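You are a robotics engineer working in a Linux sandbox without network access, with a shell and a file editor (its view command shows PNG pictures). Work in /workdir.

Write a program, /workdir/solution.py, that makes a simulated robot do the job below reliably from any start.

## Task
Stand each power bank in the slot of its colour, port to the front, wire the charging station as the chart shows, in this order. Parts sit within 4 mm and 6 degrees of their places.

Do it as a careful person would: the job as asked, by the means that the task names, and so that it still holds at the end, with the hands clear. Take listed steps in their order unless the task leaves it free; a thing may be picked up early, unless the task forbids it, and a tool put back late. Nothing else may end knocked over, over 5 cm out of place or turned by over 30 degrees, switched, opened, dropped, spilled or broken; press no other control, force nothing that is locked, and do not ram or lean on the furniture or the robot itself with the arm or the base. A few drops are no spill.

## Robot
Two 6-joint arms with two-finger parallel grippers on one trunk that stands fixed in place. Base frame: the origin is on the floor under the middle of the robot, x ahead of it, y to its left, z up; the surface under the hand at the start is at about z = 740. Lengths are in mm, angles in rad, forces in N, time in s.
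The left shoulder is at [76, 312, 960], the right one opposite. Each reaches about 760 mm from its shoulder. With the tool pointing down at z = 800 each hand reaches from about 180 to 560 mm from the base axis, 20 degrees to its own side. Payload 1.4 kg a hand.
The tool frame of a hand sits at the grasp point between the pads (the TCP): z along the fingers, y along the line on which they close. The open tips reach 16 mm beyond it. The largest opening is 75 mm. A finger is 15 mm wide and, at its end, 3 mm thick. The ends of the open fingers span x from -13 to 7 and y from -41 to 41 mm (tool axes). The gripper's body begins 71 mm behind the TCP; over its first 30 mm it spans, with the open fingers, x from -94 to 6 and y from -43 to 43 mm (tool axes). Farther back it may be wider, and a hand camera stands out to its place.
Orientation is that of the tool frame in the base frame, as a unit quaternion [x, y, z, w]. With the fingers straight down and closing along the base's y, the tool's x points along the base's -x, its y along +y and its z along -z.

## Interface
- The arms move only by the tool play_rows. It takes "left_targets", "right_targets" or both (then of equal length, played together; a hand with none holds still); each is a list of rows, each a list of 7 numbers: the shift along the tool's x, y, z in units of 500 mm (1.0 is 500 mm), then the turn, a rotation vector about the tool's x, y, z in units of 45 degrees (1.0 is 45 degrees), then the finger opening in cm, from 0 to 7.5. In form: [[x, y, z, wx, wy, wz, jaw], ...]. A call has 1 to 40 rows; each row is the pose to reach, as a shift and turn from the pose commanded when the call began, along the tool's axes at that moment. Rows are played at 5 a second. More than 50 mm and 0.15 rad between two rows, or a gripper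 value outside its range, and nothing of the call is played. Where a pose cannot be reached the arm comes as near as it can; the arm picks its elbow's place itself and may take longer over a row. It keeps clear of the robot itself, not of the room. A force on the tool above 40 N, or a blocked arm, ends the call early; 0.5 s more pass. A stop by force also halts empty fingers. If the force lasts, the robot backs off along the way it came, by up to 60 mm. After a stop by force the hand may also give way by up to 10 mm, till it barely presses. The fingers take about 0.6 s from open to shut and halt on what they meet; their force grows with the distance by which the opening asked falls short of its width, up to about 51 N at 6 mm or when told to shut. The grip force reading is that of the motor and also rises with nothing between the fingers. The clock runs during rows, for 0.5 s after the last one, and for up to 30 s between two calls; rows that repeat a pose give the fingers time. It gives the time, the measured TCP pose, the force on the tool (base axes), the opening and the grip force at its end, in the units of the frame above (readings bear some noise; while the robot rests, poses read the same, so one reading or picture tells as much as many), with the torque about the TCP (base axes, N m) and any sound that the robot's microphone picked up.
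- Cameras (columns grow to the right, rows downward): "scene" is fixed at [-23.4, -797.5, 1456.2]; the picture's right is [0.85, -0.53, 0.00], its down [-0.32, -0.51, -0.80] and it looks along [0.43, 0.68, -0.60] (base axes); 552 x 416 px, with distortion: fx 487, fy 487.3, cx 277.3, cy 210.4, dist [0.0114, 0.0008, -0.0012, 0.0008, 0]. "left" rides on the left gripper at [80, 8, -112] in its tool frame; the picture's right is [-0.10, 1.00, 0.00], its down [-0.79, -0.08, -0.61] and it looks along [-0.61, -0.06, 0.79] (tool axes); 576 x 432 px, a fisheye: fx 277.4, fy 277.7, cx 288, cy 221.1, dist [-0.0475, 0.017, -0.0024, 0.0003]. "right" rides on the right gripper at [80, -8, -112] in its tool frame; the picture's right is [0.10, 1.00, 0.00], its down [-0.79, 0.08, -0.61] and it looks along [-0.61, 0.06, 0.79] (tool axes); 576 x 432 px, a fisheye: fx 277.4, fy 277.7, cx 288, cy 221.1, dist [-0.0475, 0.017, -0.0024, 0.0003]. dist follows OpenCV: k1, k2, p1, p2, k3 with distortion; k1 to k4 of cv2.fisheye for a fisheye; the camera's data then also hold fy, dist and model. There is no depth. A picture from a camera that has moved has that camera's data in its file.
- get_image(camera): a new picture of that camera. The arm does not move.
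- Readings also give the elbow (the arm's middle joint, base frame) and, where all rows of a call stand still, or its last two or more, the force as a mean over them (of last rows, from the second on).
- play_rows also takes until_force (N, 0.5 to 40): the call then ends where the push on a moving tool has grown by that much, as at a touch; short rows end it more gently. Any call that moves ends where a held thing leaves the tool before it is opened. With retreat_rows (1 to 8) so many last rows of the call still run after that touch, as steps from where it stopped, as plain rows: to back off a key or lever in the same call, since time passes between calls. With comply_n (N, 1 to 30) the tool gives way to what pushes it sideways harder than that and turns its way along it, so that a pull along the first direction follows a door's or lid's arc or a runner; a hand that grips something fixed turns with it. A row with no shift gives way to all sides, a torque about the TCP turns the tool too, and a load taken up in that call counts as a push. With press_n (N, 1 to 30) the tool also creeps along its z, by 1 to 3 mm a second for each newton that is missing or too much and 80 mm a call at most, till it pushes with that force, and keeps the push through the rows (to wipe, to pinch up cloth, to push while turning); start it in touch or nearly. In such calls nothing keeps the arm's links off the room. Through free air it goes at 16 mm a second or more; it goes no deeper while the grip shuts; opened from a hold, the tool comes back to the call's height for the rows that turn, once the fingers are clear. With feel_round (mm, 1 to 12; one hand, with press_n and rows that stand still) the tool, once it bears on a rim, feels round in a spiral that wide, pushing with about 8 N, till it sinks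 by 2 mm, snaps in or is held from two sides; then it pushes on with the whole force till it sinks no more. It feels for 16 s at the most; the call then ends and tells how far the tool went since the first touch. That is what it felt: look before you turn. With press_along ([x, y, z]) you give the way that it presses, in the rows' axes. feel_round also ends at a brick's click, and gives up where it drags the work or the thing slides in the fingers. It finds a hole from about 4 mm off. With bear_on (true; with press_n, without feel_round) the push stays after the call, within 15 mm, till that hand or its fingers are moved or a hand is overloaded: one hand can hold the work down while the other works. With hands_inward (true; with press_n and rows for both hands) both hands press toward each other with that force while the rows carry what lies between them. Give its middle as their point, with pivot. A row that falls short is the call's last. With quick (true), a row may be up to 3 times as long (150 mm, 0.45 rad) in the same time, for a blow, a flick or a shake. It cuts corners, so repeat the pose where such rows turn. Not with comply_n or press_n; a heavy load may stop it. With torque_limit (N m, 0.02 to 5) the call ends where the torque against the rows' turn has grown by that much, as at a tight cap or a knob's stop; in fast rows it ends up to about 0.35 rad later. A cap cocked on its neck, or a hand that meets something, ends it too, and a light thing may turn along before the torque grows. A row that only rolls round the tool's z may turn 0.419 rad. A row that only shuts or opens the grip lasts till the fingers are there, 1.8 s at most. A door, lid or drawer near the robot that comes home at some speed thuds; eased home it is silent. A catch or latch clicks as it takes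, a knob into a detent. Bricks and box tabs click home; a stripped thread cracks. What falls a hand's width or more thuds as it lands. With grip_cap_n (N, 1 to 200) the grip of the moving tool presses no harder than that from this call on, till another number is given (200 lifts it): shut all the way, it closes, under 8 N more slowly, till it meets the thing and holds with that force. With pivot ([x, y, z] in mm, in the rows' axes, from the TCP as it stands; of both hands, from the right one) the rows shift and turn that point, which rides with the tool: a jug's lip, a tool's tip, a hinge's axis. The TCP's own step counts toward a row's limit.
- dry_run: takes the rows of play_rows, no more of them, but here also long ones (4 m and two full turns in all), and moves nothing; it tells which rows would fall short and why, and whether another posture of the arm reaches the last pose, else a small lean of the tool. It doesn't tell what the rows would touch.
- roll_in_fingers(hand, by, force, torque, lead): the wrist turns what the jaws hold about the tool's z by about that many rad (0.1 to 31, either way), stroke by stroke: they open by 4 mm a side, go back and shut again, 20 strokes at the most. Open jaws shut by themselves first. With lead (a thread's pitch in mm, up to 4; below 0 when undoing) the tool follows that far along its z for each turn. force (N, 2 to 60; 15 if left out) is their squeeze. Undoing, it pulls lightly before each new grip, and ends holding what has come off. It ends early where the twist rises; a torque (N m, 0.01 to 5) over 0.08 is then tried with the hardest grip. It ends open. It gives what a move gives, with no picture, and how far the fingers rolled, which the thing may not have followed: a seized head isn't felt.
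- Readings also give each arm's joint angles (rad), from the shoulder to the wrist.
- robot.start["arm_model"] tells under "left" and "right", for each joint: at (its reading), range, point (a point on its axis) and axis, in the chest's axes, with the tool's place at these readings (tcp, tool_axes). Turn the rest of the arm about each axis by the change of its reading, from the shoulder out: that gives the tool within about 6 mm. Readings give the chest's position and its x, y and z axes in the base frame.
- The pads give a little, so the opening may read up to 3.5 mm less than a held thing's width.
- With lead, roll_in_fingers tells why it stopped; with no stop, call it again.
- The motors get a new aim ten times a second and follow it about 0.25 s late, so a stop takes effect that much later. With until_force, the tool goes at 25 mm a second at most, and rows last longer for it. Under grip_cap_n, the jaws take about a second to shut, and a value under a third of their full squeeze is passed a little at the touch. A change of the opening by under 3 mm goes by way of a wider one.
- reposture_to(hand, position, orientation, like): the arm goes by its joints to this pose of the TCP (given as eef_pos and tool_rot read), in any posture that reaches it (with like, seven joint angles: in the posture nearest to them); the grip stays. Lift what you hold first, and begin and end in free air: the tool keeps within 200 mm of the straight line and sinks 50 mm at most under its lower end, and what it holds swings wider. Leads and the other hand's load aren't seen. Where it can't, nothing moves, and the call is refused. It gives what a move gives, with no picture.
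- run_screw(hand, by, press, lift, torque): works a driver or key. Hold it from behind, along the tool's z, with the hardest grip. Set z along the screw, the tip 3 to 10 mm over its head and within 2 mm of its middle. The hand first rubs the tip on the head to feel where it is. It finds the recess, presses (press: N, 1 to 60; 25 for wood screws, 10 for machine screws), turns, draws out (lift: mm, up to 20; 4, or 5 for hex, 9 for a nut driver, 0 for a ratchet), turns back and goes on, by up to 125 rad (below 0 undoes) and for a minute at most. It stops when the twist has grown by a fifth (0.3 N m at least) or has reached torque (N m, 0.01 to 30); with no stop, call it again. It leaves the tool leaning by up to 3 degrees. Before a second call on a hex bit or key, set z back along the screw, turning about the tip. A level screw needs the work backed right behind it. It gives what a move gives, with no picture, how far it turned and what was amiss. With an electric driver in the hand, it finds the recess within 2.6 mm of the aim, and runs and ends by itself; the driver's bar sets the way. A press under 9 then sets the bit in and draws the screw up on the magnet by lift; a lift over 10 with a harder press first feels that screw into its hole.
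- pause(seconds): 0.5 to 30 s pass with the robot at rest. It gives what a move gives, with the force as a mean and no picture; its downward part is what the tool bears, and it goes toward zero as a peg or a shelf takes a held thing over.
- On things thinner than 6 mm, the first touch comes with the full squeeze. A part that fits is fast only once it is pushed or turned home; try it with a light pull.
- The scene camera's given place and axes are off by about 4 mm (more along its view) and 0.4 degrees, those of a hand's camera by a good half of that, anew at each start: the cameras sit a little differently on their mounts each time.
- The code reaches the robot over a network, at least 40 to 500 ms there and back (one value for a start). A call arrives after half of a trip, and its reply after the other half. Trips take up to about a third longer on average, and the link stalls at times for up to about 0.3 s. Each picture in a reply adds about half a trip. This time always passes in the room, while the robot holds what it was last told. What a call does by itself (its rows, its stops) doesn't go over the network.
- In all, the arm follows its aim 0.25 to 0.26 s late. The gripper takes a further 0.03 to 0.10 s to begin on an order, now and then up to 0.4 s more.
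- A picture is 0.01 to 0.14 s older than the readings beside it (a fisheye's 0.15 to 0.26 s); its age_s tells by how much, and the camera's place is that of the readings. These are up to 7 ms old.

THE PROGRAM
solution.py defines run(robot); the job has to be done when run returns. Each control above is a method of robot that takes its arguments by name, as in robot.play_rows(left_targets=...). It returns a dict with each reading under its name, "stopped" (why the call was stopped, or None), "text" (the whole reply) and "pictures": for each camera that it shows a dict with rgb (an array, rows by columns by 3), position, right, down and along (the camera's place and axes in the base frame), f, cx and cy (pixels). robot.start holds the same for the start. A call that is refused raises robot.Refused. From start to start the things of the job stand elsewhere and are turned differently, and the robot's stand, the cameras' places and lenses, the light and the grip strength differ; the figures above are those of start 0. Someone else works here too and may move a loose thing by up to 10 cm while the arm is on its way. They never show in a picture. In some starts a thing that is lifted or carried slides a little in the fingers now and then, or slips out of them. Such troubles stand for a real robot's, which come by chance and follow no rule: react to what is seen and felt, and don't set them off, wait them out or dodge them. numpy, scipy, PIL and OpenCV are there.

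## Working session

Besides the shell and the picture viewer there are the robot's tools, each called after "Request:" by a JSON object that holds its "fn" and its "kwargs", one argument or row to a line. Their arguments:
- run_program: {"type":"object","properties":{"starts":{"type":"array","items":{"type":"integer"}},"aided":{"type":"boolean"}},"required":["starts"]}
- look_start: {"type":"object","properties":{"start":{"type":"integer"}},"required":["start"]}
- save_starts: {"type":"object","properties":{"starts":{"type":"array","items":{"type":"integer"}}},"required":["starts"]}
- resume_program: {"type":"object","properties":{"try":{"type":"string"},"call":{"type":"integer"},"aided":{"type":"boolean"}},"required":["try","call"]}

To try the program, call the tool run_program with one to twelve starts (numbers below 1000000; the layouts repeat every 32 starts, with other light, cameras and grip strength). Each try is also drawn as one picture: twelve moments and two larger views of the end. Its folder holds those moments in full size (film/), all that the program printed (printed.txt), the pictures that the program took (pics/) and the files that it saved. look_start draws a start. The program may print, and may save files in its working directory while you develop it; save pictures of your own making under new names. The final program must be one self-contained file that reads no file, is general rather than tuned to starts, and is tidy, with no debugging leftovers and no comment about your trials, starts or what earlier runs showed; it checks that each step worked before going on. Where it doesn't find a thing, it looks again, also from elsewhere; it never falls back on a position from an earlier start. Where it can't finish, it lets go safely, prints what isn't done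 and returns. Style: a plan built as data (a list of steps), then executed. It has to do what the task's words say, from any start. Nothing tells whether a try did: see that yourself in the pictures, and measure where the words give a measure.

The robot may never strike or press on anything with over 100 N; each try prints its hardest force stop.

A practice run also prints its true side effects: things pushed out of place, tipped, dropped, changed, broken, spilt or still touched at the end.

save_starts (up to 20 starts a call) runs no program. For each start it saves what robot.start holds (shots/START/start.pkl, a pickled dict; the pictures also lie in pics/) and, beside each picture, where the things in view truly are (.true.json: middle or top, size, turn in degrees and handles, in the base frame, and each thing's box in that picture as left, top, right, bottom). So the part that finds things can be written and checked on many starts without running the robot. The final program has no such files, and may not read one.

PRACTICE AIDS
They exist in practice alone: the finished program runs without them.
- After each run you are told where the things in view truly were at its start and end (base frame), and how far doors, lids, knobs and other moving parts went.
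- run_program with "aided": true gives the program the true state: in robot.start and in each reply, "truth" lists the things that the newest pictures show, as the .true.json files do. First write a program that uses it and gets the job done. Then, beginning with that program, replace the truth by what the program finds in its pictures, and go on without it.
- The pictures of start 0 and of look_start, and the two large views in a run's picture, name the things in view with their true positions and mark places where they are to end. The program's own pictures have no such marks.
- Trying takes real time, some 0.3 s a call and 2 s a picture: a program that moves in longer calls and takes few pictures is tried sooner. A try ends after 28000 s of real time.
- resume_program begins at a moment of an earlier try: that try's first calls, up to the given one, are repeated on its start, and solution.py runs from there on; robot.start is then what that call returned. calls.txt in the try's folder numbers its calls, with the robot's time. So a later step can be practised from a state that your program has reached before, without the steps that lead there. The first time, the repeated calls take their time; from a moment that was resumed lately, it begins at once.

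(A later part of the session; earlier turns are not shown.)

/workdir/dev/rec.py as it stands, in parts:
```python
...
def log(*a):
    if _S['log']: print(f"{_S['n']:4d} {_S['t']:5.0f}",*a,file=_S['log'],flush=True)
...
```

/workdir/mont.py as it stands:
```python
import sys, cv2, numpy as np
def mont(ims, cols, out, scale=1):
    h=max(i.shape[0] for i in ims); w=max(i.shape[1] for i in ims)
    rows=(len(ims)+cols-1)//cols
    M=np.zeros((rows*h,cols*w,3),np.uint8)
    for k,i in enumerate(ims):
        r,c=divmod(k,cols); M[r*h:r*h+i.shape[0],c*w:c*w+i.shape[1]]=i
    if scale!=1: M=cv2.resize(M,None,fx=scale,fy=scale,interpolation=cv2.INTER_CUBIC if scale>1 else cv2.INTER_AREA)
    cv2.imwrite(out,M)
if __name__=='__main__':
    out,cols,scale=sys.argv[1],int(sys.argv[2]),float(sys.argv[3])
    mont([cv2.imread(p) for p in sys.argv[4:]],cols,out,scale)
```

```bash
cd /workdir; cat > dev/lg.sh <<'E'
#!/bin/bash
# lg.sh RUN START from to
f=$(ls -d /workdir/runs/$(printf %03d $1)_start$2)/log.txt
awk -v a=${3:-0} -v b=${4:-99999} '$1+0>=a && $1+0<=b' $f | sed -E 's/ +/ /g; s/ p-?0\.0 r-?0\.0//; s/\[ /[/g; s/ st True//; s/\.0([],])/\1/g; s/ tilt(0|90) z\[740, 7[0-9]+\]//' | cut -c1-${5:-170}
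E
chmod +x dev/lg.sh; dev/lg.sh 16 0
```

```text
 15 34 station [456.8 -37.8 740. ] h-0.3 chart [207.9 -62.6 -0. ] h0.1 p-0.0 r0.0
 15 34 red bank [499.5 350. 768. ] h15.6 326
 15 34 green bank [460.8 432.6 768. ] h-0.8 347
 15 34 blue bank [504.9 290.3 768. ] h-4.0 249
 15 34 red large plug [297.5 196. 744.5] h-115.2 272
 15 34 red small plug [333.1 178.6 744.5] h-115.2 271
 15 34 green large plug [299.3 -262.5 744.5] h66.2 428
 15 34 green small plug [262.4 -247.3 744.5] h66.1 414
 15 34 blue large plug [609.4 253.6 744.5] h128.4 334
 15 34 blue small plug [647.4 267.3 744.5] h-65.9 363
 15 34 yellow large plug [511.7 -363.8 744.5] h85.9 338
 15 34 yellow small plug [471.6 -360.2 744.5] h83.3 319
 15 34 black round plug [582.1 -425.3 745.5] h115.3 394
 15 34 black round plug [544.9 -440.4 745.5] h112.6 378
 15 34 === stand blue
 17 40 look_at [505. 290. 768.] (230, 0) left
 17 40 found blue bank [502.1 291.5 768. ] h-3.8 230 | true power [503, 289, 768] h-4
 19 43 see_again True [502.5 291. 768. ] h-3.9 fit 0.88/71 | true power [503, 289, 768] h-4
 19 43 close_on left blue bank [502.5 291. 776. ] yaw-4 lean-15 roll-0 open 46
 20 47 stroke miss [-0.96 0.16 -0.07] F [0.3, 0.3, 1.3]
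 22 49 holding 21.8 hold [-0.8 0. -7. ] h-0.0 p14.9 r0.0
 22 49 carry 182
 24 53 see_held True fit 0.84/41 change [0.1 0.11 0.46 0.34 -1.07 0.08] open 21.8
 25 57 stroke miss [-6.33 -1.15 -14.93] F [0.7, -0.7, 0.2]
 27 61 release blue bank [50.1 152.4 35.9] h0.0 p-4.2 r0.0
 32 70 see_port blue bank True [0.89 0.45 -1.48] | true power [509, 112, 774] h0 tilt0 z[746, 802]
 32 70 === stand red
 34 74 look_at [497. 350. 768.] (230, 0) left
 34 74 found red bank [495.2 349.7 768. ] h15.6 231 | true power [499, 347, 768] h16
 36 77 see_again True [497.8 349.3 768. ] h15.6 fit 0.87/70 | true power [499, 347, 768] h16
 36 77 close_on left red bank [497.8 349.3 776. ] yaw16 lean-15 roll-0 open 46
 37 81 stroke miss [0.84 -0.22 1.74] F [0.6, -1.4, 2]
 39 83 holding 21.8 hold [-3.3 0. -8.7] h0.0 p15.1 r-0.0
 39 83 carry 144
 41 86 see_held True fit 0.82/42 change [-0.86 -0.35 0.41 -0.25 -1.35 0.38] open 21.8
 42 90 stroke miss [-4.18 -1.26 -7.49] F [2.2, -0.5, 8.2]
 48 101 release red bank [54.5 248.1 41. ] h0.1 p-4.3 r0.1
 53 110 see_port red bank True [0.75 0.62 -0.41] | true power [510, 208, 774] h0 tilt0 z[746, 802]
 53 110 === stand green
 55 115 look_at [456. 433. 768.] (230, 0) left
 55 115 found green bank [456.2 431.9 768. ] h-0.6 230 | true power [460, 429, 768] h179
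 57 118 see_again True [457. 431.1 768. ] h-0.7 fit 0.84/67 | true power [460, 429, 768] h179
 57 118 close_on left green bank [457. 431.1 776. ] yaw-1 lean-15 roll0 open 46
 58 121 stroke miss [-0.24 -0.47 -0.39] F [0.6, 0.7, 2.2]
 60 124 holding 21.8 hold [-2. 0. -7.3] h-0.0 p15.0 r-0.0
 60 124 carry 274
 62 129 see_held True fit 0.96/48 change [-1.92 0.23 1.24 0.4 -0.69 0.39] open 21.8
 63 132 stroke miss [-5.36 -0.9 -14.25] F [0.5, 0, 3.1]
 65 136 release green bank [48.3 199.9 36.8] h-0.2 p-4.3 r-0.0
 70 145 see_port green bank False [0.05 0. 2. ] | true power [509, 161, 774] h-180 tilt0 z[746, 802]
 72 148 see_port green bank False [0.02 0. 2. ] | true power [509, 161, 774] h-180 tilt0 z[746, 802]
 74 152 see_port green bank False [0.03 0. 2. ] | true power [509, 161, 774] h-180 tilt0 z[746, 802]
 74 152 TROUBLE in stand : the green bank doesn't stand right
 74 152 recover
 74 152 === stand green
 76 157 look_at [503. 162. 777.] (230, 0) left
 76 157 found green bank [503.8 163.5 776.6] h-0.9 p3.5 r-0.1 232 | true power [509, 161, 774] h-180 tilt0 z[746, 802]
 78 159 see_again True [503.5 164.1 776.8] h-0.5 p3.3 r1.6 fit 0.80/64 | true power [509, 161, 774] h-180 tilt0 z[746, 802]
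 78 159 close_on left green bank [503.9 163.9 784.8] yaw-1 lean-12 roll2 open 46
 79 163 stroke miss [1.08 -0.15 2.41] F [0.2, -0.4, 2]
 81 165 holding 21.8 hold [-2.8 0. -8. ] h0.0 p15.3 r0.0
 81 165 carry 33
 83 168 see_held True fit 0.70/37 change [-1.66 0.51 -0.72 0.05 -2.27 0.06] open 21.8
 84 172 stroke miss [-6.46 -0.72 -10.95] F [0.3, 0.8, 4]
 86 176 release green bank [47.6 201.7 39.4] h0.0 p-3.8 r0.1
 91 185 see_port green bank False [0.06 0. 2. ] | true power [509, 160, 774] h-180 tilt0 z[746, 802]
 93 188 see_port green bank False [0.03 0. 2. ] | true power [509, 160, 774] h-180 tilt0 z[746, 802]
 95 192 see_port green bank False [0.02 0. 2. ] | true power [509, 160, 774] h-180 tilt0 z[746, 802]
 95 192 TROUBLE in stand : the green bank doesn't stand right
 95 192 recover
 95 192 === stand green
 97 197 look_at [502. 164. 780.] (230, 0) left
 97 197 found green bank [503.2 163.6 776.7] h-0.8 p2.4 r-0.3 235 | true power [509, 160, 774] h-180 tilt0 z[746, 802]
 99 200 see_again True [501.8 164. 777.4] h-0.4 p1.6 r1.5 fit 0.75/60 | true power [509, 160, 774] h-180 tilt0 z[746, 802]
 99 200 close_on left green bank [502. 163.8 785.4] yaw-0 lean-13 roll2 open 46
 100 203 stroke miss [1.23 0.51 2.22] F [0.5, -0.5, 2]
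 102 206 holding 21.8 hold [-4. 0. -9.1] h0.0 p15.5 r-0.0
 102 206 carry 36
 104 208 see_held True fit 0.79/42 change [2.83 -0.06 -2.46 -0.35 -1.9 0.3 ] open 21.8
 105 212 stroke miss [-5.39 -0.71 -13.38] F [1.3, -0.5, 3.5]
 107 216 release green bank [48.2 199.8 37.8] h-0.2 p-4.0 r0.1
 112 225 see_port green bank False [0.04 0. 2. ] | true power [509, 160, 774] h-180 tilt0 z[746, 802]
 114 228 see_port green bank False [0.02 0. 2. ] | true power [509, 160, 774] h-180 tilt0 z[746, 802]
 116 231 see_port green bank False [0.04 0. 2. ] | true power [509, 160, 774] h-180 tilt0 z[746, 802]
 116 231 TROUBLE in stand : the green bank doesn't stand right
 116 231 recover
 116 231 === connect dark
 119 240 look_at [582. -424. 746.] (230, 0) right
 119 240 found black round plug [547. -438.1 745.5] h113.3 207 | true large [516, -366, 744] h85
 119 240 found black round plug [584.1 -422.3 745.5] h112.8 229 | true large [516, -366, 744] h85
 121 246 see_again True [544.8 -441.4 745.5] h113.2 fit 0.96/40 st False | true large [516, -366, 744] h85
 121 246 close_on right black round plug [544.8 -441.4 744. ] yaw83 lean-32 roll-7 open 34
 122 249 stroke miss [-0.41 -1. 1.83] F [0.6, -2.9, 5.1]
 124 253 holding 9.7 hold [0.1 0. 0.4] h-0.0 p30.5 r0.0
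 124 253 carry 387
 128 268 see_held False fit 0.00/0 change [0. 0. 0. 0. 0. 0.] open 9.7
 129 272 stroke miss [-5.95 -1.71 -7.18] F [-6.7, -2.1, 0.7]
 129 272 TOUCH round hub IN [-5.96 -1.41 -8.53]
 130 275 AFTER False [-6.44 -0.13 -8.49]
 131 278 stroke miss [-3.9 -1.02 -1.09] F [-7.8, -2.2, 5.6]
 131 278 TOUCH round hub IN [-3.9 -0.28 0.49]
 132 282 AFTER False [-0.55 0.03 0.58]
 133 285 stroke miss [-3.63 -0.95 -0.94] F [-8.7, -2, 6.3]
 133 285 TOUCH round hub IN [-3.63 -0.18 0.17]
 134 288 AFTER False [-0.53 0.23 0.32]
 135 292 stroke miss [-3.65 -1.51 -0.3 ] F [-8.4, -2.6, 4.5]
 135 292 TOUCH round hub IN [-3.65 -0.35 0.44]
 136 295 AFTER False [1.69 0.17 0.38]
 137 299 stroke miss [1.5 -1.35 -0.8 ] F [-6.5, -2.7, 3.5]
 137 299 TOUCH round hub IN [1.51 -0.18 0.06]
 138 302 HEARD snap
 138 302 AFTER True [3.55 -0.31 0.22]
 138 302 release black round plug [-18.4 -76.4 32.7] h0.3 p1.3 r-0.4
 142 307 see_seated hub IN True fit 0.97/34 [0.71 -0.03 -0.06 0.22 0.01 0.28] | true large [303, -268, 744] h68
 142 307 === connect dark
 144 310 look_at [366. -113. 740.] (300, 0) right
 146 314 look_at [350. -115. 773.] (300, 40) right
 146 314 found black round plug [341.1 -193.5 745.5] h-47.0 304 | true large [303, -268, 744] h68
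 148 320 see_again True [342.4 -193.8 745.5] h-47.0 fit 0.96/35 | true large [303, -268, 744] h68
 148 320 close_on right black round plug [342.4 -193.8 743.3] yaw-47 lean-33 roll0 open 25
 149 323 stroke miss [-2.54 -1.26 1.4 ] F [-2.7, 1.6, 9]
 151 327 holding 10.1 hold [0.9 0. 0.7] h-0.0 p32.8 r0.0
 151 327 carry 126
 153 331 see_held False fit 0.00/0 change [0. 0. 0. 0. 0. 0.] open 10.1
 156 337 stroke miss [0.69 -0.46 -6.11] F [-5.6, -1.1, 1.5]
 156 337 TOUCH round supply [0.72 -0.44 -6.81]
 157 341 AFTER False [0.83 -1.46 -6.72]
 158 344 stroke miss [1.89 1.49 -4.51] F [-5, -0.5, 2.2]
 158 344 TOUCH round supply [1.9 1.75 -3.04]
 159 348 HEARD snap
 159 348 AFTER True [9.39 2.02 -2.27]
 159 348 release black round plug [-12.6 -260.1 29.7] h0.3 p-0.1 r0.0
 163 353 see_seated supply False fit 0.12/4 [0.4 -0.19 -0. 0.01 -0. 0.09] | true small [474, -364, 744] h87
 165 359 look_at [440. -302. 773.] (210, 0) right
 165 359 see_seated supply True fit 0.83/37 [-0.54 0.16 0.02 -0.12 0. -0.1 ] | true small [474, -364, 744] h87
 165 359 === connect yellow
 167 362 look_at [508. -366. 745.] (230, 0) right st False
 167 362 found yellow small plug [467.9 -362.9 744.5] h85.1 210 | true small [474, -364, 744] h87
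 167 362 found yellow large plug [509.9 -367.2 744.5] h84.0 227 | true large [516, -366, 744] h85
 169 368 see_again True [507.6 -364.5 744.5] h84.7 fit 0.98/45 | true large [516, -366, 744] h85
 169 368 close_on right yellow large plug [507.6 -364.5 743.3] yaw85 lean-33 roll-0 open 30
 170 372 stroke miss [1.52 -0.58 1.64] F [1.1, -2.4, 5.9]
 172 375 holding 14.8 hold [-0.3 0. -0.2] h-0.0 p33.1 r0.0
 172 375 carry 339
 176 390 see_held True fit 0.80/10 change [0.89 0. 0.26 -0.01 -0.57 0.01] open 14.8
 177 393 stroke miss [2.1 1.37 -0.94] F [-5.6, -2.4, 3]
 177 393 TOUCH large hub DOCK [2.09 1.64 -1.36]
 178 396 HEARD snap
 178 396 AFTER True [10.59 1.1 -1.2 ]
 178 396 release yellow large plug [-10.4 -36.9 30.7] h-0.1 p-0.3 r0.2
 182 402 see_seated hub DOCK True fit 0.93/37 [0.55 0.25 -0.08 0.02 0. -0.05] | true large [447, -78, 772] h0 tilt90 z[767, 777]
 182 402 === connect yellow
 184 405 look_at [363. -78. 740.] (300, 0) right
 184 405 found yellow small plug [400.3 -88. 744.5] h-51.1 311 | true small [406, -86, 744] h-53
 186 410 see_again True [400.9 -88.6 744.5] h-52.9 fit 0.77/28 | true small [406, -86, 744] h-53
 186 410 close_on right yellow small plug [400.9 -88.6 744.1] yaw-53 lean-28 roll8 open 27
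 187 413 stroke miss [1.05 4.2 4.99] F [-1.4, 1.4, 5.5]
 188 417 stroke miss [2.81 4.31 6.94] F [-2.5, 0.9, 8.6]
 189 421 HEARD pop
 189 421 stroke miss [0.15 3.1 10.06] F [-3.6, 0.5, 10.3]
 190 423 TROUBLE in close_on : the fingers don't get round the yellow small plug
 190 423 recover
 190 423 === connect yellow
 192 428 look_at [401. -89. 744.] (230, 0) right
 192 428 found yellow small plug [412.4 -87.3 744.5] h-52.4 233 | true small [418, -86, 744] h-51
 194 433 see_again True [414.2 -88.4 744.5] h-51.7 fit 0.74/28 | true small [418, -86, 744] h-51
 194 433 close_on right yellow small plug [414.2 -88.4 744.3] yaw-22 lean-46 roll0 open 36
 195 437 stroke miss [-0.62 0.95 2.1 ] F [-5.6, -3.5, 4.7]
 197 440 holding 11.9 hold [-1.2 0. -1.3] h0.0 p46.1 r0.0
 197 440 carry 132
 200 447 see_held False fit 0.00/0 change [0. 0. 0. 0. 0. 0.] open 11.9
 201 450 stroke miss [-10.92 -4.69 -12.11] F [-6, -0.7, 1]
 201 450 TOUCH small dock [-11.05 -4.59 -13.33]
 201 450 AFTER False [-11.05 -4.59 -13.33]
 205 457 see_held False fit 0.00/0 change [0. 0. 0. 0. 0. 0.] open 11.9
 206 460 stroke miss [-8.43 -3.67 -11.61] F [-4.9, -0.4, 1.5]
 206 460 TOUCH small dock [-8.54 -3.55 -12.71]
 206 460 AFTER False [-8.54 -3.55 -12.71]
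 210 466 see_held False fit 0.00/0 change [0. 0. 0. 0. 0. 0.] open 11.9
 211 470 stroke miss [-4.11 -0.15 -7.91] F [-5, -1.1, 1.4]
 211 470 TOUCH small dock [-4.2 -0.04 -8.65]
 212 473 AFTER False [-4.33 -0.27 -8.5 ]
 213 476 stroke miss [-3.33 -0.78 -4.55] F [-9.6, 0.2, 6.2]
 213 476 TOUCH small dock [-3.39 -0.64 -2.54]
 214 480 AFTER False [-2.83 0.68 -2.24]
 215 483 stroke miss [-3.27 -0.27 -4.47] F [-8.1, -0.1, 5.3]
 215 483 TOUCH small dock [-3.34 0.06 -1.71]
 216 486 AFTER False [-3.07 1.2 -1.54]
 217 490 stroke miss [-3.57 -0.47 -4.68] F [-8.2, -0.7, 5.4]
 217 490 TOUCH small dock [-3.64 -0.13 -1.26]
 218 493 AFTER False [-1.6 -0.59 -1.22]
 219 496 stroke miss [-3.09 -0.68 -4.55] F [-9, 0.2, 3.9]
 219 496 TOUCH small dock [-3.15 -0.31 -0.6 ]
 220 500 AFTER False [-1.97 1.55 -0.31]
 221 503 stroke miss [-2.96 0.37 -4.21] F [-8.9, -0.3, 5.3]
 221 503 TOUCH small dock [-3.03 0.9 0.25]
 222 506 AFTER False [-1.2 1.31 0.32]
 223 510 stroke miss [-3.29 -0.61 -4.72] F [-9.6, -0.7, 6.3]
 223 510 TOUCH small dock [-3.35 -0.64 0.08]
 224 513 AFTER False [-2.16 -1.27 0.43]
 225 516 stroke miss [-3.18 -0.04 -4.82] F [-8.8, -0.3, 5.2]
 225 516 TOUCH small dock [-3.25 0.29 0.71]
 226 519 AFTER False [-1.32 1.86 1.44]
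 226 519 TROUBLE in push_in : the yellow small plug doesn't find its port
 226 519 recover
 227 522 set_down yellow small plug [363.8 79.7 745.4] h-0.4 [363.7 79.7 747.2] yaw-0 lean-46 roll0
 227 522 carry 286
 230 532 see_held False fit 0.00/0 change [0. 0. 0. 0. 0. 0.] open 11.9
 231 535 release yellow small plug [-90.5 121.1 6. ] h0.0 p-0.3 r0.2
 234 540 === connect yellow
 237 551 look_at [363. 81. 747.] (230, 0) left
 237 551 found yellow small plug [368.4 79.7 744.5] h-4.5 233 | true small [372, 80, 744] h-6
 240 562 see_again True [369. 79.8 744.5] h-5.8 fit 0.77/27 | true small [372, 80, 744] h-6
 240 562 close_on right yellow small plug [369. 79.8 743.3] yaw-6 lean-33 roll-0 open 27
 241 565 stroke miss [-0.77 2.09 1.36] F [-3.1, -0.5, 5.4]
 243 568 holding 11.9 hold [0.2 0. -0.1] h0.0 p33.0 r0.0
 243 568 carry 286
 246 577 see_held False fit 0.64/4 change [0. 0. 0. 0. 0. 0.] open 11.9
 247 580 stroke miss [-4.88 -0.5 -0.98] F [-7.4, 0.1, 6]
 247 580 TOUCH small dock [-4.89 -0.32 -1.7 ]
 248 584 HEARD snap
 248 584 AFTER True [1.07 2. -0.78]
 248 584 release yellow small plug [-17.9 -163.2 31.5] h0.7 p0.9 r-0.4
 252 588 see_seated dock True fit 0.67/23 [0.44 0.32 0.06 -0.09 0.01 -0.02] | true small [446, -205, 772] h0 tilt89 z[767, 777]
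 252 588 === connect blue
 255 598 look_at [606. 250. 745.] (230, 0) left st False
 255 598 found blue small plug [639.1 265.9 744.5] h-65.8 254 | true small [647, 269, 744] h-67
 255 598 found blue large plug [602.6 250.9 744.5] h-66.2 230 | true large [610, 252, 744] h-67
 257 602 see_again False [603. 250.6 744.4] h-66.2 fit 0.74/26 | true large [610, 252, 744] h-67
 257 602 TROUBLE in take : the blue large plug is gone
 257 602 recover
 257 602 === connect blue
 259 608 look_at [603. 251. 744.] (230, 0) left st False
 259 608 found blue small plug [633.9 271.2 744.5] h-64.8 248 | true small [647, 269, 744] h-67
 259 608 found blue large plug [598.2 256.4 744.5] h-66.2 223 | true large [610, 252, 744] h-67
 261 613 see_again True [599.8 266.8 744.5] h-68.3 fit 0.68/24 | true large [610, 252, 744] h-67
 263 616 see_again True [599.9 268.1 744.5] h-69.1 fit 0.65/23 st False | true large [610, 252, 744] h-67
 263 616 close_on left blue large plug [599.9 268.1 743.3] yaw-69 lean-33 roll-0 open 30
 264 619 stroke miss [-2.03 -0.91 -2.89] F [-1.9, 0.8, 1.7]
 267 624 TROUBLE in close_on : the fingers didn't shut on the blue large plug
 267 624 recover
 267 624 === connect blue
 269 629 look_at [600. 268. 744.] (230, 0) left st False
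 269 629 found blue small plug [633.4 273.5 744.5] h-64.4 252 | true small [647, 269, 744] h-67
 269 629 found blue large plug [600.1 256.6 744.5] h-65.2 230 | true large [613, 250, 744] h-67
 271 633 see_again True [601.7 264.7 744.5] h-66.5 fit 0.65/23 | true large [613, 250, 744] h-67
 271 633 close_on left blue large plug [601.7 264.7 743.3] yaw-66 lean-33 roll-0 open 30
 272 637 stroke miss [-2.81 -0.71 -4.22] F [-2.3, -0.1, 2]
 273 641 stroke miss [2.15 -1.16 0.39] F [0.4, 1, 1.3]
 276 646 TROUBLE in close_on : the fingers didn't shut on the blue large plug
 276 646 recover
 276 646 === connect green
 276 646 TROUBLE in connect : the green bank isn't in its slot
 276 646 recover
 276 646 === connect green
 276 646 TROUBLE in connect : the green bank isn't in its slot
 276 646 recover
 276 646 === connect green
 276 646 TROUBLE in connect : the green bank isn't in its slot
 276 646 recover
 276 646 === connect red
 278 652 look_at [294. 192. 745.] (230, 0) left
 278 652 found red small plug [330.1 174.9 744.5] h-117.4 246 | true small [334, 176, 744] h-115
 278 652 found red large plug [294.3 192.3 744.5] h-115.2 228 | true large [298, 192, 744] h-115
 280 657 see_again True [294.1 194.1 744.5] h-116.1 fit 0.98/44 | true large [298, 192, 744] h-115
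 280 657 close_on left red large plug [294.1 194.1 743.3] yaw-116 lean-33 roll0 open 30
 281 660 stroke miss [-1.74 1.31 0.58] F [2, 3.5, 10.2]
 283 664 holding 14.8 hold [0.7 0. 0.8] h0.0 p33.3 r-0.0
 283 664 carry 188
 287 679 see_held True fit 0.81/9 change [1.33 -0. 0.38 0. -0.51 -0. ] open 14.8
 288 682 stroke miss [-1.11 -2.38 -2.48] F [-5.6, 3.3, 1.9]
 288 682 TOUCH large hub 1 [-1.07 -2.74 -3.06]
 289 686 HEARD snap
 289 686 AFTER True [7.9 -1.16 -0.8 ]
 289 686 release red large plug [-13.1 74.9 31.2] h-0.1 p-0.1 r0.1
 293 691 see_seated hub 1 True fit 0.92/36 [0.16 -0.01 -0.1 -0.13 -0.1 -0.1 ] | true large [447, 36, 772] h0 tilt91 z[767, 777]
 293 691 === connect red
 295 694 look_at [364. 35. 740.] (300, 0) left
 295 694 found red small plug [312.4 114.4 744.5] h60.0 272 | true small [316, 113, 744] h61
 297 699 see_again True [312.4 115.4 744.5] h60.7 fit 0.95/34 | true small [316, 113, 744] h61
 297 699 close_on left red small plug [312.4 115.4 742.8] yaw61 lean-28 roll-0 open 27
 298 703 stroke miss [-1.37 -0.6 1.39] F [-1.8, -1.1, 8.3]
 300 706 holding 11.9 hold [1.1 0. -0.3] h-0.0 p28.0 r0.0
 300 706 carry 151
 302 711 see_held False fit 0.78/6 change [0. 0. 0. 0. 0. 0.] open 11.9
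 302 711 see_port red bank False [] | true power [510, 208, 774] h0 tilt0 z[746, 802]
 305 718 stroke miss [1.03 -0.03 -2.52] F [-5.6, 0.7, 1.7]
 305 718 TOUCH small red bank [1.03 -0.06 -2.89]
 306 721 HEARD snap
 306 721 AFTER True [7.02 1. -0.55]
 306 721 release red small plug [-11.3 249.6 33.6] h0.2 p-0.2 r0.2
 310 726 see_seated red bank False fit 0.38/13 [0.32 -0.43 0.05 0.02 0.01 0.08] | true small [447, 207, 774] h0 tilt91 z[769, 779]
 312 732 look_at [444. 207. 775.] (210, 0) left
 312 732 see_seated red bank True fit 0.67/30 [0.75 -0.93 0.03 -0.06 0. 0.12] | true small [447, 207, 774] h0 tilt91 z[769, 779]
 314 739 cpu 19
```

View /workdir/runs/016_start0/film.png

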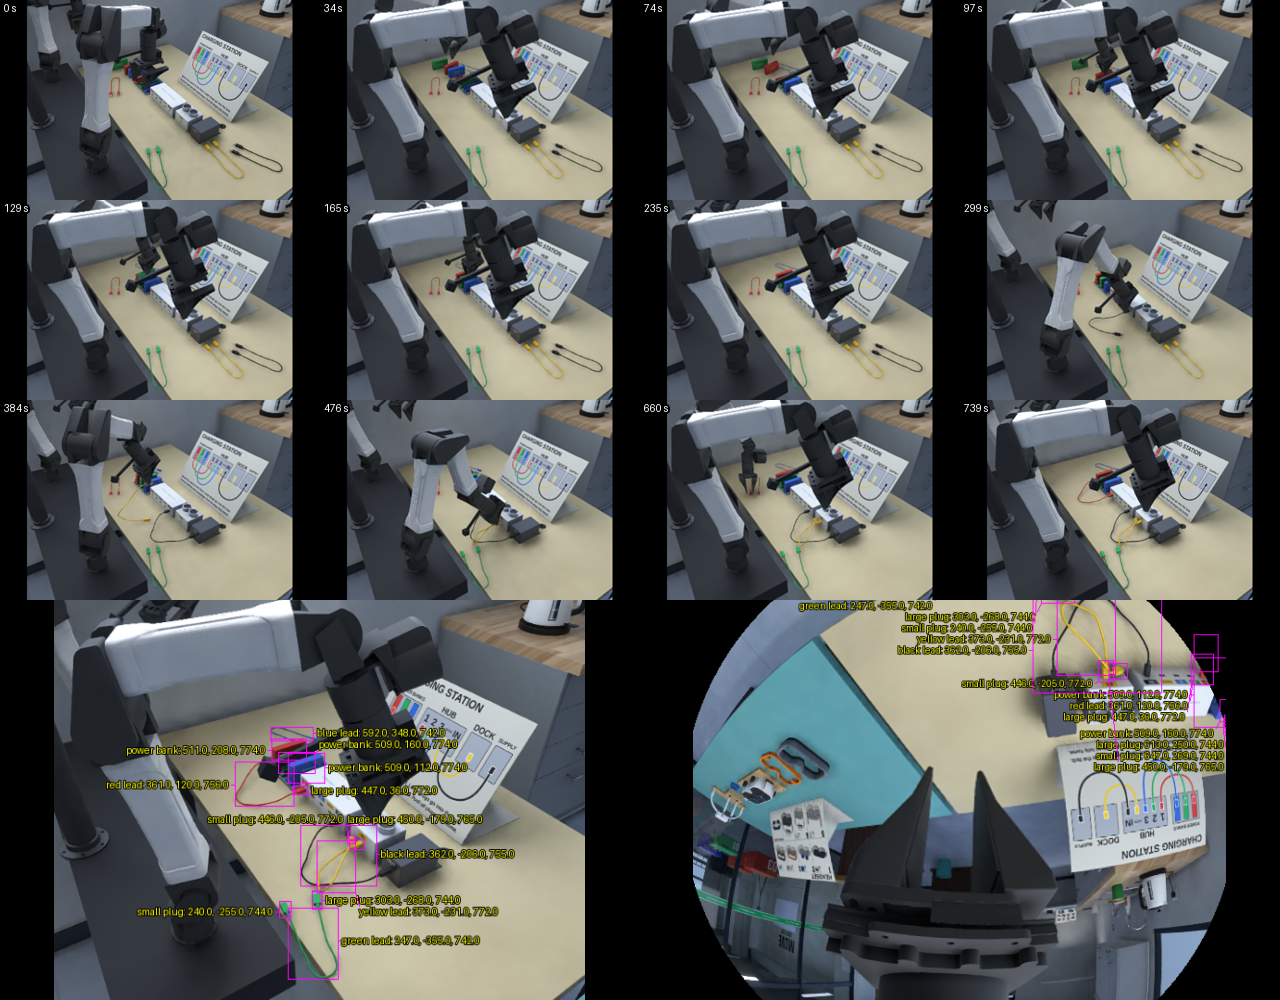

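```bash
cd /workdir; python3 dev/pv.py 16_0 4 3 208,150,368,290 128 153 155 176 200 246 302 304
```

```text
(no output)
```

View /workdir/v/a.png

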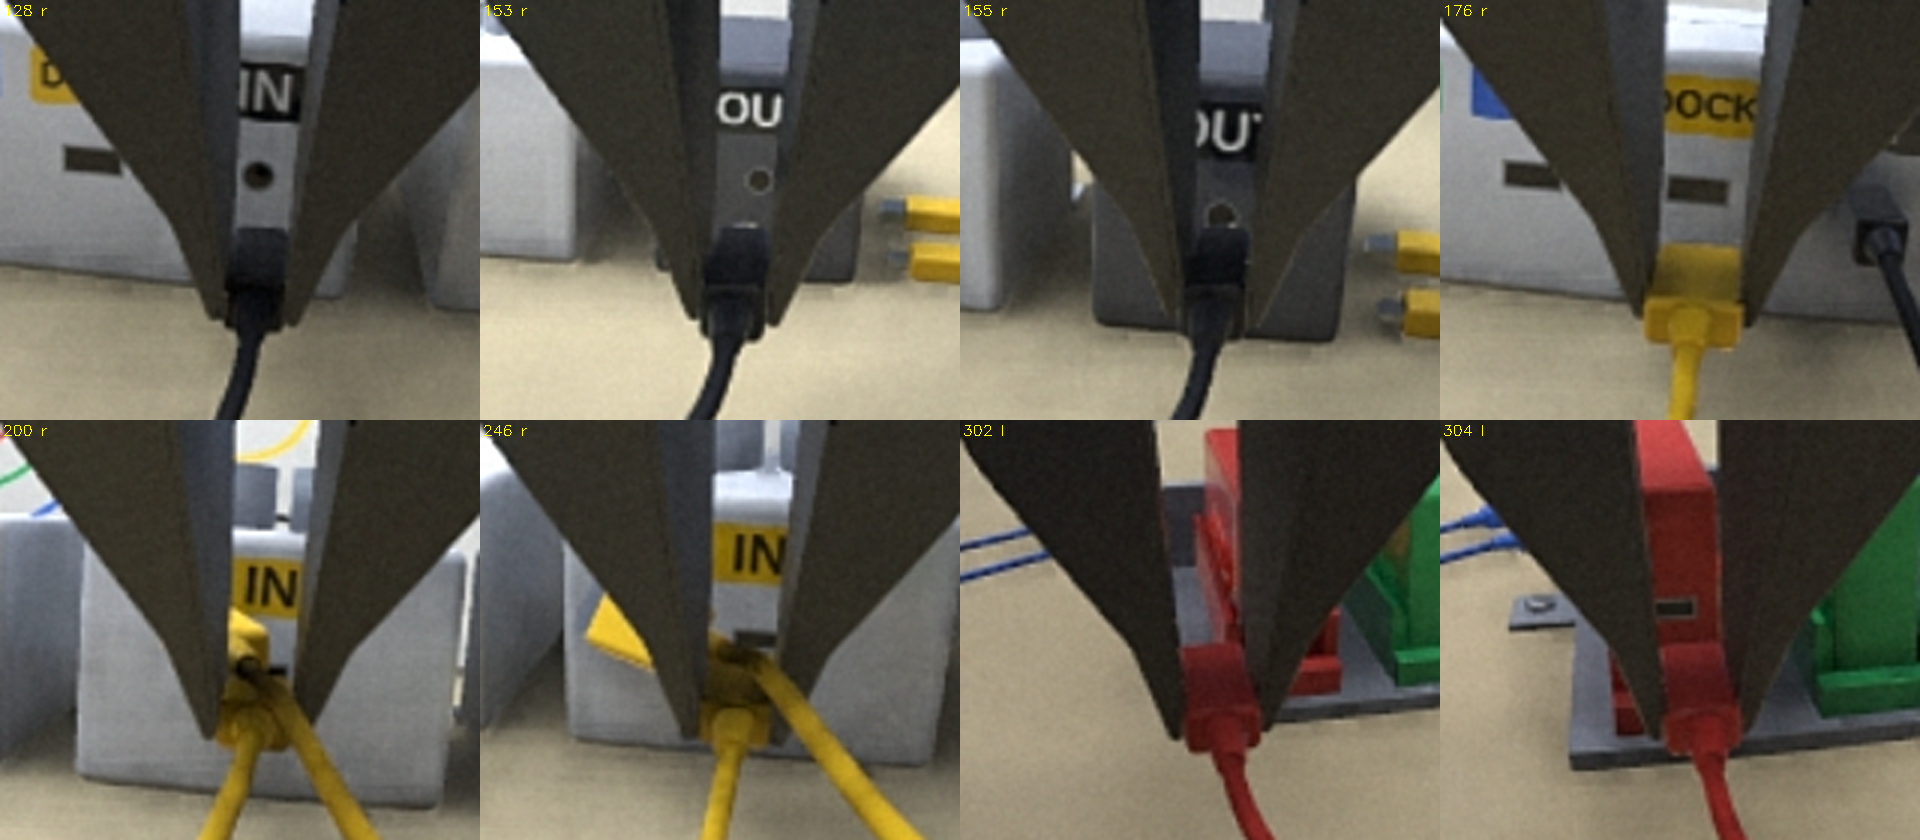

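```bash
cd /workdir; dev/lg.sh 16 8 16 9999 150 | grep -v -E "recover|carry|look_at|holding" | cut -d' ' -f2,4- | sed -n '22,400p'
```

```text
58 stroke miss [1.36 -0.86 2.32] F [-0.5, 0.5, 1.8]
62 see_held False fit 0.58/29 change [0. 0. 0. 0. 0. 0.] open 21.8
63 stroke miss [-5.44 0.2 -11.18] F [1.1, 0, 3.4]
67 release green bank [49.5 202.7 39.6] h-0.0 p-4.0 r0.3
72 see_port green bank False [0.05 0. 2. ] | true power [509, 110, 774] h-180 tilt0 z[746, 802]
74 see_port green bank False [0.03 0. 2. ] | true power [509, 110, 774] h-180 tilt0 z[746, 802]
76 see_port green bank False [0.05 0. 2. ] | true power [509, 110, 774] h-180 tilt0 z[746, 802]
76 TROUBLE in stand : the green bank doesn't stand right
76 === stand green
78 found green bank [500.5 119. 776.3] h0.5 p2.3 r-0.2 233 | true power [509, 110, 774] h-180 tilt0 z[746, 802]
80 see_again True [501.8 118.5 776.7] h-179.3 p-4.0 r-0.0 fit 0.94/34 | true power [509, 110, 774] h-180 tilt0 z[746, 802]
82 see_again True [499.1 118.9 779.9] h-179.6 p-6.3 r-0.0 fit 0.68/41 | true power [509, 110, 774] h-180 tilt0 z[746, 802]
82 close_on left green bank [500. 118.9 787.8] yaw0 lean-9 roll0 open 46
83 stroke miss [-1.14 0.47 0.62] F [-1.5, 1, 2]
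85 set_down green bank [343.9 64.5 768. ] h31.3 [344.6 64.9 776.4] yaw-149 lean-15 roll-0
88 see_held True fit 0.69/33 change [-2.79 0. -0.48 -0.03 -0.55 0.26] open 21.8 st False
89 release green bank [-120.4 153.7 40.4] h30.3 p0.5 r1.8
94 found green bank [335.5 71.5 768. ] h32.5 238 | true power [341, 67, 768] h31
96 see_again True [335.4 71.9 768. ] h32.4 fit 0.90/72 | true power [341, 67, 768] h31
96 close_on left green bank [335.4 71.9 776. ] yaw32 lean-15 roll-0 open 46
97 stroke miss [-2.35 0.15 -1.26] F [-1.4, 0.1, 2.6]
101 see_held True fit 0.89/40 change [-0.8 0.12 0.63 0.04 0.54 0.16] open 21.6
102 stroke miss [-7.3 -0.64 -13.35] F [-0.2, 0.3, 4]
104 release green bank [47.6 200.2 37.9] h-0.1 p-3.9 r-0.0
109 see_port green bank True [0.66 0.53 -1.67] | true power [509, 110, 774] h0 tilt0 z[746, 802]
109 === connect dark
112 found black round plug [576.2 -419.1 745.5] h72.1 254 | true round [575, -429, 745] h71
114 see_again True [579.2 -419.2 745.5] h72.0 fit 0.98/36 | true large [417, -391, 744] h89
114 close_on right black round plug [579.2 -419.2 744.5] yaw72 lean-33 roll-8 open 25
115 stroke miss [-2.41 -1.12 2.16] F [-1, -1.9, 5.7]
121 see_held False fit 1.00/7 change [0. 0. 0. 0. 0. 0.] open 9.7
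122 stroke miss [2.6 -0.08 -3.36] F [-5.3, -0.3, 1.8]
122 TOUCH round hub IN [2.59 0.07 -3.92]
123 HEARD snap
123 AFTER True [10.34 0.69 -2.12]
123 release black round plug [-11.7 -75.4 29.8] h0.2 p-0.2 r-0.3
127 see_seated hub IN True fit 0.92/32 [-0.22 0.13 -0.14 0.33 0.03 0.38] | true round [447, -166, 772] h0 tilt91 z[766, 778]
127 === connect dark
133 found black round plug [289.4 -82.4 745.5] h72.5 293 | true large [267, 99, 744] h-70
135 see_again True [289.4 -81.7 745.5] h72.8 fit 0.98/34 | true large [267, 99, 744] h-70
135 close_on right black round plug [289.4 -81.7 743.3] yaw73 lean-33 roll-0 open 25
136 stroke miss [1.93 -1.07 1.12] F [-2.3, -5.1, 9.4]
140 see_held True fit 0.95/7 change [2.46 0.04 0.1 0.01 0.41 -0.01] open 9.7
143 stroke miss [1.8 0.23 0.03] F [-6.9, 0.7, 6.3]
143 TOUCH round supply [1.83 0.04 -0.57]
145 STOPPED stopped in row 10 (right hand): the arm was blocked; the commanded pose is now the measured one
145 HEARD snap
146 TROUBLE in drive_home : the right arm was stopped: stopped in row 10 (right hand): the arm was blocked; the commanded pose is now the measure
147 HEARD pop
147 set_down black round plug [367.7 -296.3 745.5] h0.9 [367.2 -296.3 744.2] yaw1 lean-33 roll-0
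149 see_held False fit 0.99/6 change [0. 0. 0. 0. 0. 0.] open 9.7
150 release black round plug [-93.7 -210.8 5.6] h-0.5 p0.4 r0.1
153 === connect dark
155 found black round plug [365.3 -286.7 745.5] h-3.5 234 | true large [314, -346, 744] h104
157 see_again False [365.2 -286.7 745.5] h-3.5 fit 0.42/16 | true large [314, -346, 744] h104
157 TROUBLE in take : the black round plug is gone
157 === connect dark
165 found black round plug [365.3 -287.7 745.5] h1.1 317 | true large [314, -346, 744] h104
167 see_again False [365.3 -287.7 745.5] h1.0 fit 0.41/13 | true large [314, -346, 744] h104
167 TROUBLE in take : the black round plug is gone
167 === connect yellow
169 found yellow small plug [375.6 -385.8 744.5] h89.8 220 | true small [377, -392, 744] h89
169 found yellow large plug [415.8 -385.8 744.5] h89.6 236 | true large [417, -391, 744] h89
171 see_again True [414.9 -383.9 744.5] h89.6 fit 0.96/44 | true large [417, -391, 744] h89
171 close_on right yellow large plug [414.9 -383.9 743.3] yaw75 lean-33 roll-0 open 35
172 stroke miss [0.11 -1.37 1.78] F [-1, -2.5, 8.1]
178 see_held True fit 0.82/9 change [1.78 -0. 0.57 0.01 -1.21 -0. ] open 14.7
179 stroke miss [2.34 -0.15 -0.27] F [-6.3, -1.7, 4.1]
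179 TOUCH large hub DOCK [2.33 0.09 -0.8 ]
181 HEARD snap
181 AFTER True [9.95 0.8 -0.62]
181 release yellow large plug [-11.1 -37.3 31.3] h0.3 p-0.3 r0.2
185 see_seated hub DOCK True fit 0.93/37 [0.54 0.11 -0.05 0.09 0.01 0.1 ] | true large [447, -128, 772] h0 tilt90 z[767, 777]
185 === connect yellow
189 found yellow small plug [289.4 -176.2 744.5] h-102.5 303 | true small [294, -178, 746] h-103 tilt92 z[740, 753]
191 see_again True [290.8 -180.7 744.5] h-102.3 fit 0.85/35 | true small [294, -178, 746] h-103 tilt92 z[740, 753]
191 close_on right yellow small plug [290.8 -180.7 744.6] yaw-72 lean-29 roll-7 open 36
192 stroke miss [-0.63 2.35 3.42] F [-1.3, 3, 10]
195 TROUBLE in close_on : the fingers didn't shut on the yellow small plug
195 === connect yellow
197 found yellow small plug [290. -175.4 744.5] h-128.7 234 | true small [294, -178, 744] h-130
200 see_again True [287.6 -178.7 744.5] h-129.8 fit 0.94/32 | true small [294, -178, 744] h-130
200 close_on left yellow small plug [287.6 -178.7 743.3] yaw-130 lean-33 roll-0 open 27
201 stroke miss [7.99 5.3 2.72] F [-1.5, 4.2, 6.8]
202 stroke miss [8.77 7.8 4.02] F [0.7, 3.7, 7]
203 stroke miss [7.44 10.15 5.73] F [0.9, 2.6, 9.3]
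204 TROUBLE in close_on : the fingers don't get round the yellow small plug
204 === connect yellow
207 found yellow small plug [290.5 -175.3 744.5] h-129.6 237 | true small [294, -179, 744] h-130
210 see_again True [286.8 -179.1 744.5] h-130.4 fit 0.95/33 st False | true small [294, -179, 744] h-130
210 close_on left yellow small plug [286.8 -179.1 743.3] yaw-130 lean-33 roll-0 open 27
211 stroke miss [7.02 7.62 2.78] F [0.1, 2.3, 7.9]
212 stroke miss [7.44 10.51 4.12] F [0.7, 2.9, 7.7]
213 stroke miss [8.01 8.99 5.59] F [-0.1, 3.6, 7.6]
214 TROUBLE in close_on : the fingers don't get round the yellow small plug
214 === connect blue
216 found blue small plug [696.2 137.2 744.5] h-62.5 250 | true small [714, 125, 744] h-68
216 found blue large plug [661.2 121.9 744.5] h-63.4 222 | true large [678, 109, 744] h-68
218 see_again True [665. 129.7 744.5] h-66.0 fit 0.71/24 st False | true large [678, 109, 744] h-68
220 see_again True [664.7 126.9 744.5] h-65.8 fit 0.71/23 st False | true large [678, 109, 744] h-68
220 close_on left blue large plug [664.7 126.9 745.4] yaw-66 lean-40 roll8 open 30
221 stroke miss [9.97 6.37 1.31] F [-7.7, 1.6, 1.7]
222 stroke miss [8.45 5.16 -0.15] F [-7.9, 2.2, 1.8]
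223 stroke miss [6. 5.13 -0.54] F [-9.4, 2.4, 1]
226 TROUBLE in close_on : the fingers didn't shut on the blue large plug
226 === connect blue
228 found blue small plug [695.4 135.4 744.5] h-62.6 252 | true small [714, 125, 744] h-68
228 found blue large plug [667.1 120.6 744.5] h-57.6 230 | true large [684, 109, 744] h-62
230 see_again True [669.4 129.7 744.5] h-61.7 fit 0.70/23 st False | true large [684, 109, 744] h-62
230 close_on left blue large plug [669.4 129.7 744.3] yaw-62 lean-46 roll-0 open 30
231 stroke miss [14.62 3.27 0.86] F [-5.2, 0.8, 1.8]
232 stroke miss [12.58 3.92 2.16] F [-8.8, 1.7, 2.7]
233 stroke miss [10.67 4.14 2.51] F [-5.1, 1.1, 1.5]
234 TROUBLE in close_on : the fingers don't get round the blue large plug
234 === connect blue
236 found blue small plug [695.1 136.1 744.5] h-62.8 247 | true small [714, 125, 744] h-68
236 found blue large plug [666.8 121.5 744.5] h-57.7 227 | true large [684, 109, 744] h-62
238 see_again True [669.4 129.6 744.5] h-62.0 fit 0.70/23 st False | true large [684, 109, 744] h-62
238 close_on left blue large plug [669.4 129.6 744.3] yaw-62 lean-46 roll-0 open 30
239 stroke miss [12.9 2.1 3.6] F [-6.6, 2, 1.8]
240 stroke miss [13.75 2.56 1.58] F [-7.3, 0.8, 1.9]
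241 stroke miss [6.88 3.67 -1.32] F [-9.3, 1.4, 2.1]
244 TROUBLE in close_on : the fingers didn't shut on the blue large plug
244 === connect green
247 found green small plug [273.6 -352. 744.5] h104.7 218 | true small [275, -357, 744] h104
247 found green large plug [312.4 -341.6 744.5] h104.6 233 | true large [314, -346, 744] h104
249 see_again True [310.9 -340.3 744.5] h105.1 fit 0.99/48 | true large [314, -346, 744] h104
249 close_on right green large plug [310.9 -340.3 744.3] yaw90 lean-26 roll8 open 35
250 stroke miss [-0.16 -1.37 2.78] F [-0.6, -3.1, 10.7]
256 see_held True fit 0.88/13 change [4.57 0. 1.24 0.01 -1.45 -0. ] open 14.7
257 stroke miss [2.88 0.41 -1.28] F [-5.3, -2.1, 0.2]
257 TOUCH large hub 2 [2.87 0.59 -1.74]
258 HEARD snap
258 AFTER True [11.12 0.99 -1.47]
258 release green large plug [-9.9 39. 30.4] h0.0 p-0.5 r0.7
262 see_seated hub 2 True fit 0.89/36 [0.71 -0. -0.13 0.23 0.17 0.19] | true large [447, -52, 772] h0 tilt89 z[767, 777]
262 === connect green
264 found green small plug [332.3 -95.9 746.5] h-56.4 p0.0 r90.0 280 | true small [336, -99, 747] h-157 tilt92 z[740, 754]
266 see_again True [333.7 -98.3 746.5] h-56.7 p0.0 r90.0 fit 0.96/35 | true small [336, -99, 747] h-157 tilt92 z[740, 754]
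266 close_on right green small plug [333.7 -98.3 743.3] yaw-57 lean-33 roll0 open 23
267 stroke miss [0.67 1.63 1.82] F [-2.5, 1.2, 7.1]
269 set_down green small plug [382.5 64.6 757.2] h0.8 p-0.0 r140.0 [384. 65.7 756.3] yaw1 lean-33 roll50
271 see_held False fit 0.00/0 change [0. 0. 0. 0. 0. 0.] open 7.9
272 release green small plug [-70.2 149.3 15. ] h0.2 p0.0 r139.8
277 found green small plug [371.7 17.9 744.5] h-3.3 230 | true small [376, 11, 750] h-8 tilt100 z[742, 759]
279 see_again True [378. 16.9 744.5] h177.8 fit 0.43/17 | true small [376, 11, 750] h-8 tilt100 z[742, 759]
281 see_again True [385.7 16.1 744.5] h-2.0 fit 0.43/16 | true small [376, 11, 750] h-8 tilt100 z[742, 759]
283 see_again False [385.7 16.1 744.5] h-2.0 fit 0.43/17 | true small [376, 11, 750] h-8 tilt100 z[742, 759]
283 TROUBLE in take : the green small plug is gone
283 === connect green
285 found green small plug [373.6 18.1 744.5] h-3.3 228 | true small [376, 11, 750] h-8 tilt100 z[742, 759]
287 see_again False [373.6 18. 744.5] h-3.3 fit 0.43/17 | true small [376, 11, 750] h-8 tilt100 z[742, 759]
287 TROUBLE in take : the green small plug is gone
287 === connect green
289 found green small plug [374.1 17.8 744.5] h-4.7 234 | true small [376, 11, 750] h-8 tilt100 z[742, 759]
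291 see_again False [374.1 17.8 744.5] h-4.7 fit 0.41/15 | true small [376, 11, 750] h-8 tilt100 z[742, 759]
291 TROUBLE in take : the green small plug is gone
291 === connect red
294 found red small plug [297.5 116. 744.5] h-69.6 298 | true small [304, 113, 744] h-70
294 found red large plug [260.2 102.1 744.5] h-68.6 283 | true large [267, 99, 744] h-70
296 see_again True [260.2 100.9 744.5] h-69.3 fit 0.94/38 | true large [267, 99, 744] h-70
296 close_on left red large plug [260.2 100.9 743.3] yaw-69 lean-33 roll0 open 30
297 stroke miss [-5. 11.37 -0.25] F [-7.2, 10.9, 31.8]
298 stroke miss [-3.44 9.56 0.25] F [-7.2, 9.7, 31]
299 stroke miss [-4.32 11.03 0.23] F [-6.8, 10, 30.9]
300 TROUBLE in close_on : the fingers don't get round the red large plug
300 === connect red
302 found red small plug [298.2 115.8 744.5] h-68.0 301 | true small [304, 113, 744] h-70
302 found red large plug [260.8 101.9 744.5] h-68.2 285 | true large [267, 99, 744] h-70
304 see_again True [260.3 101. 744.5] h-69.8 fit 0.94/39 | true large [267, 99, 744] h-70
304 close_on left red large plug [260.3 101. 743.3] yaw-70 lean-33 roll0 open 30
305 stroke miss [-3.73 10.62 -0.37] F [-5.7, 10.9, 31.8]
306 stroke miss [-2.34 10.37 0.24] F [-6.1, 10.8, 28.4]
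307 stroke miss [-5.89 12.48 -0.8 ] F [-7.1, 11.5, 31.6]
308 TROUBLE in close_on : the fingers don't get round the red large plug
308 === connect red
310 found red small plug [298.4 115.9 744.5] h-69.6 299 | true small [304, 113, 744] h-70
310 found red large plug [260.9 102.2 744.5] h-69.7 283 | true large [267, 99, 744] h-70
312 see_again True [260.3 100.7 744.5] h-69.5 fit 0.93/37 | true large [267, 99, 744] h-70
312 close_on left red large plug [260.3 100.7 743.3] yaw-70 lean-33 roll0 open 30
313 stroke miss [-4.28 9.35 0.67] F [-6.4, 9.8, 29.2]
314 stroke miss [-4.92 10.96 -0.36] F [-7.4, 10.6, 32.7]
315 stroke miss [-4.03 10.13 0.4 ] F [-6.6, 10.7, 33.6]
316 TROUBLE in close_on : the fingers don't get round the red large plug
318 cpu 22
```

```bash
cd /workdir; ls runs/016_start0/film runs/016_start8/film | head -40; python3 dev/pv.py 16_8 4 .83 - 133 155 157 189 191 262 264 266 277 279 218 296
```

```text
runs/016_start0/film:
00_0s.png
01_34s.png
02_74s.png
03_97s.png
04_129s.png
05_165s.png
06_235s.png
07_299s.png
08_384s.png
09_476s.png
10_660s.png
11_739s.png

runs/016_start8/film:
00_0s.png
01_24s.png
02_62s.png
03_87s.png
04_116s.png
05_151s.png
06_226s.png
07_293s.png
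08_366s.png
09_453s.png
10_631s.png
11_735s.png
```

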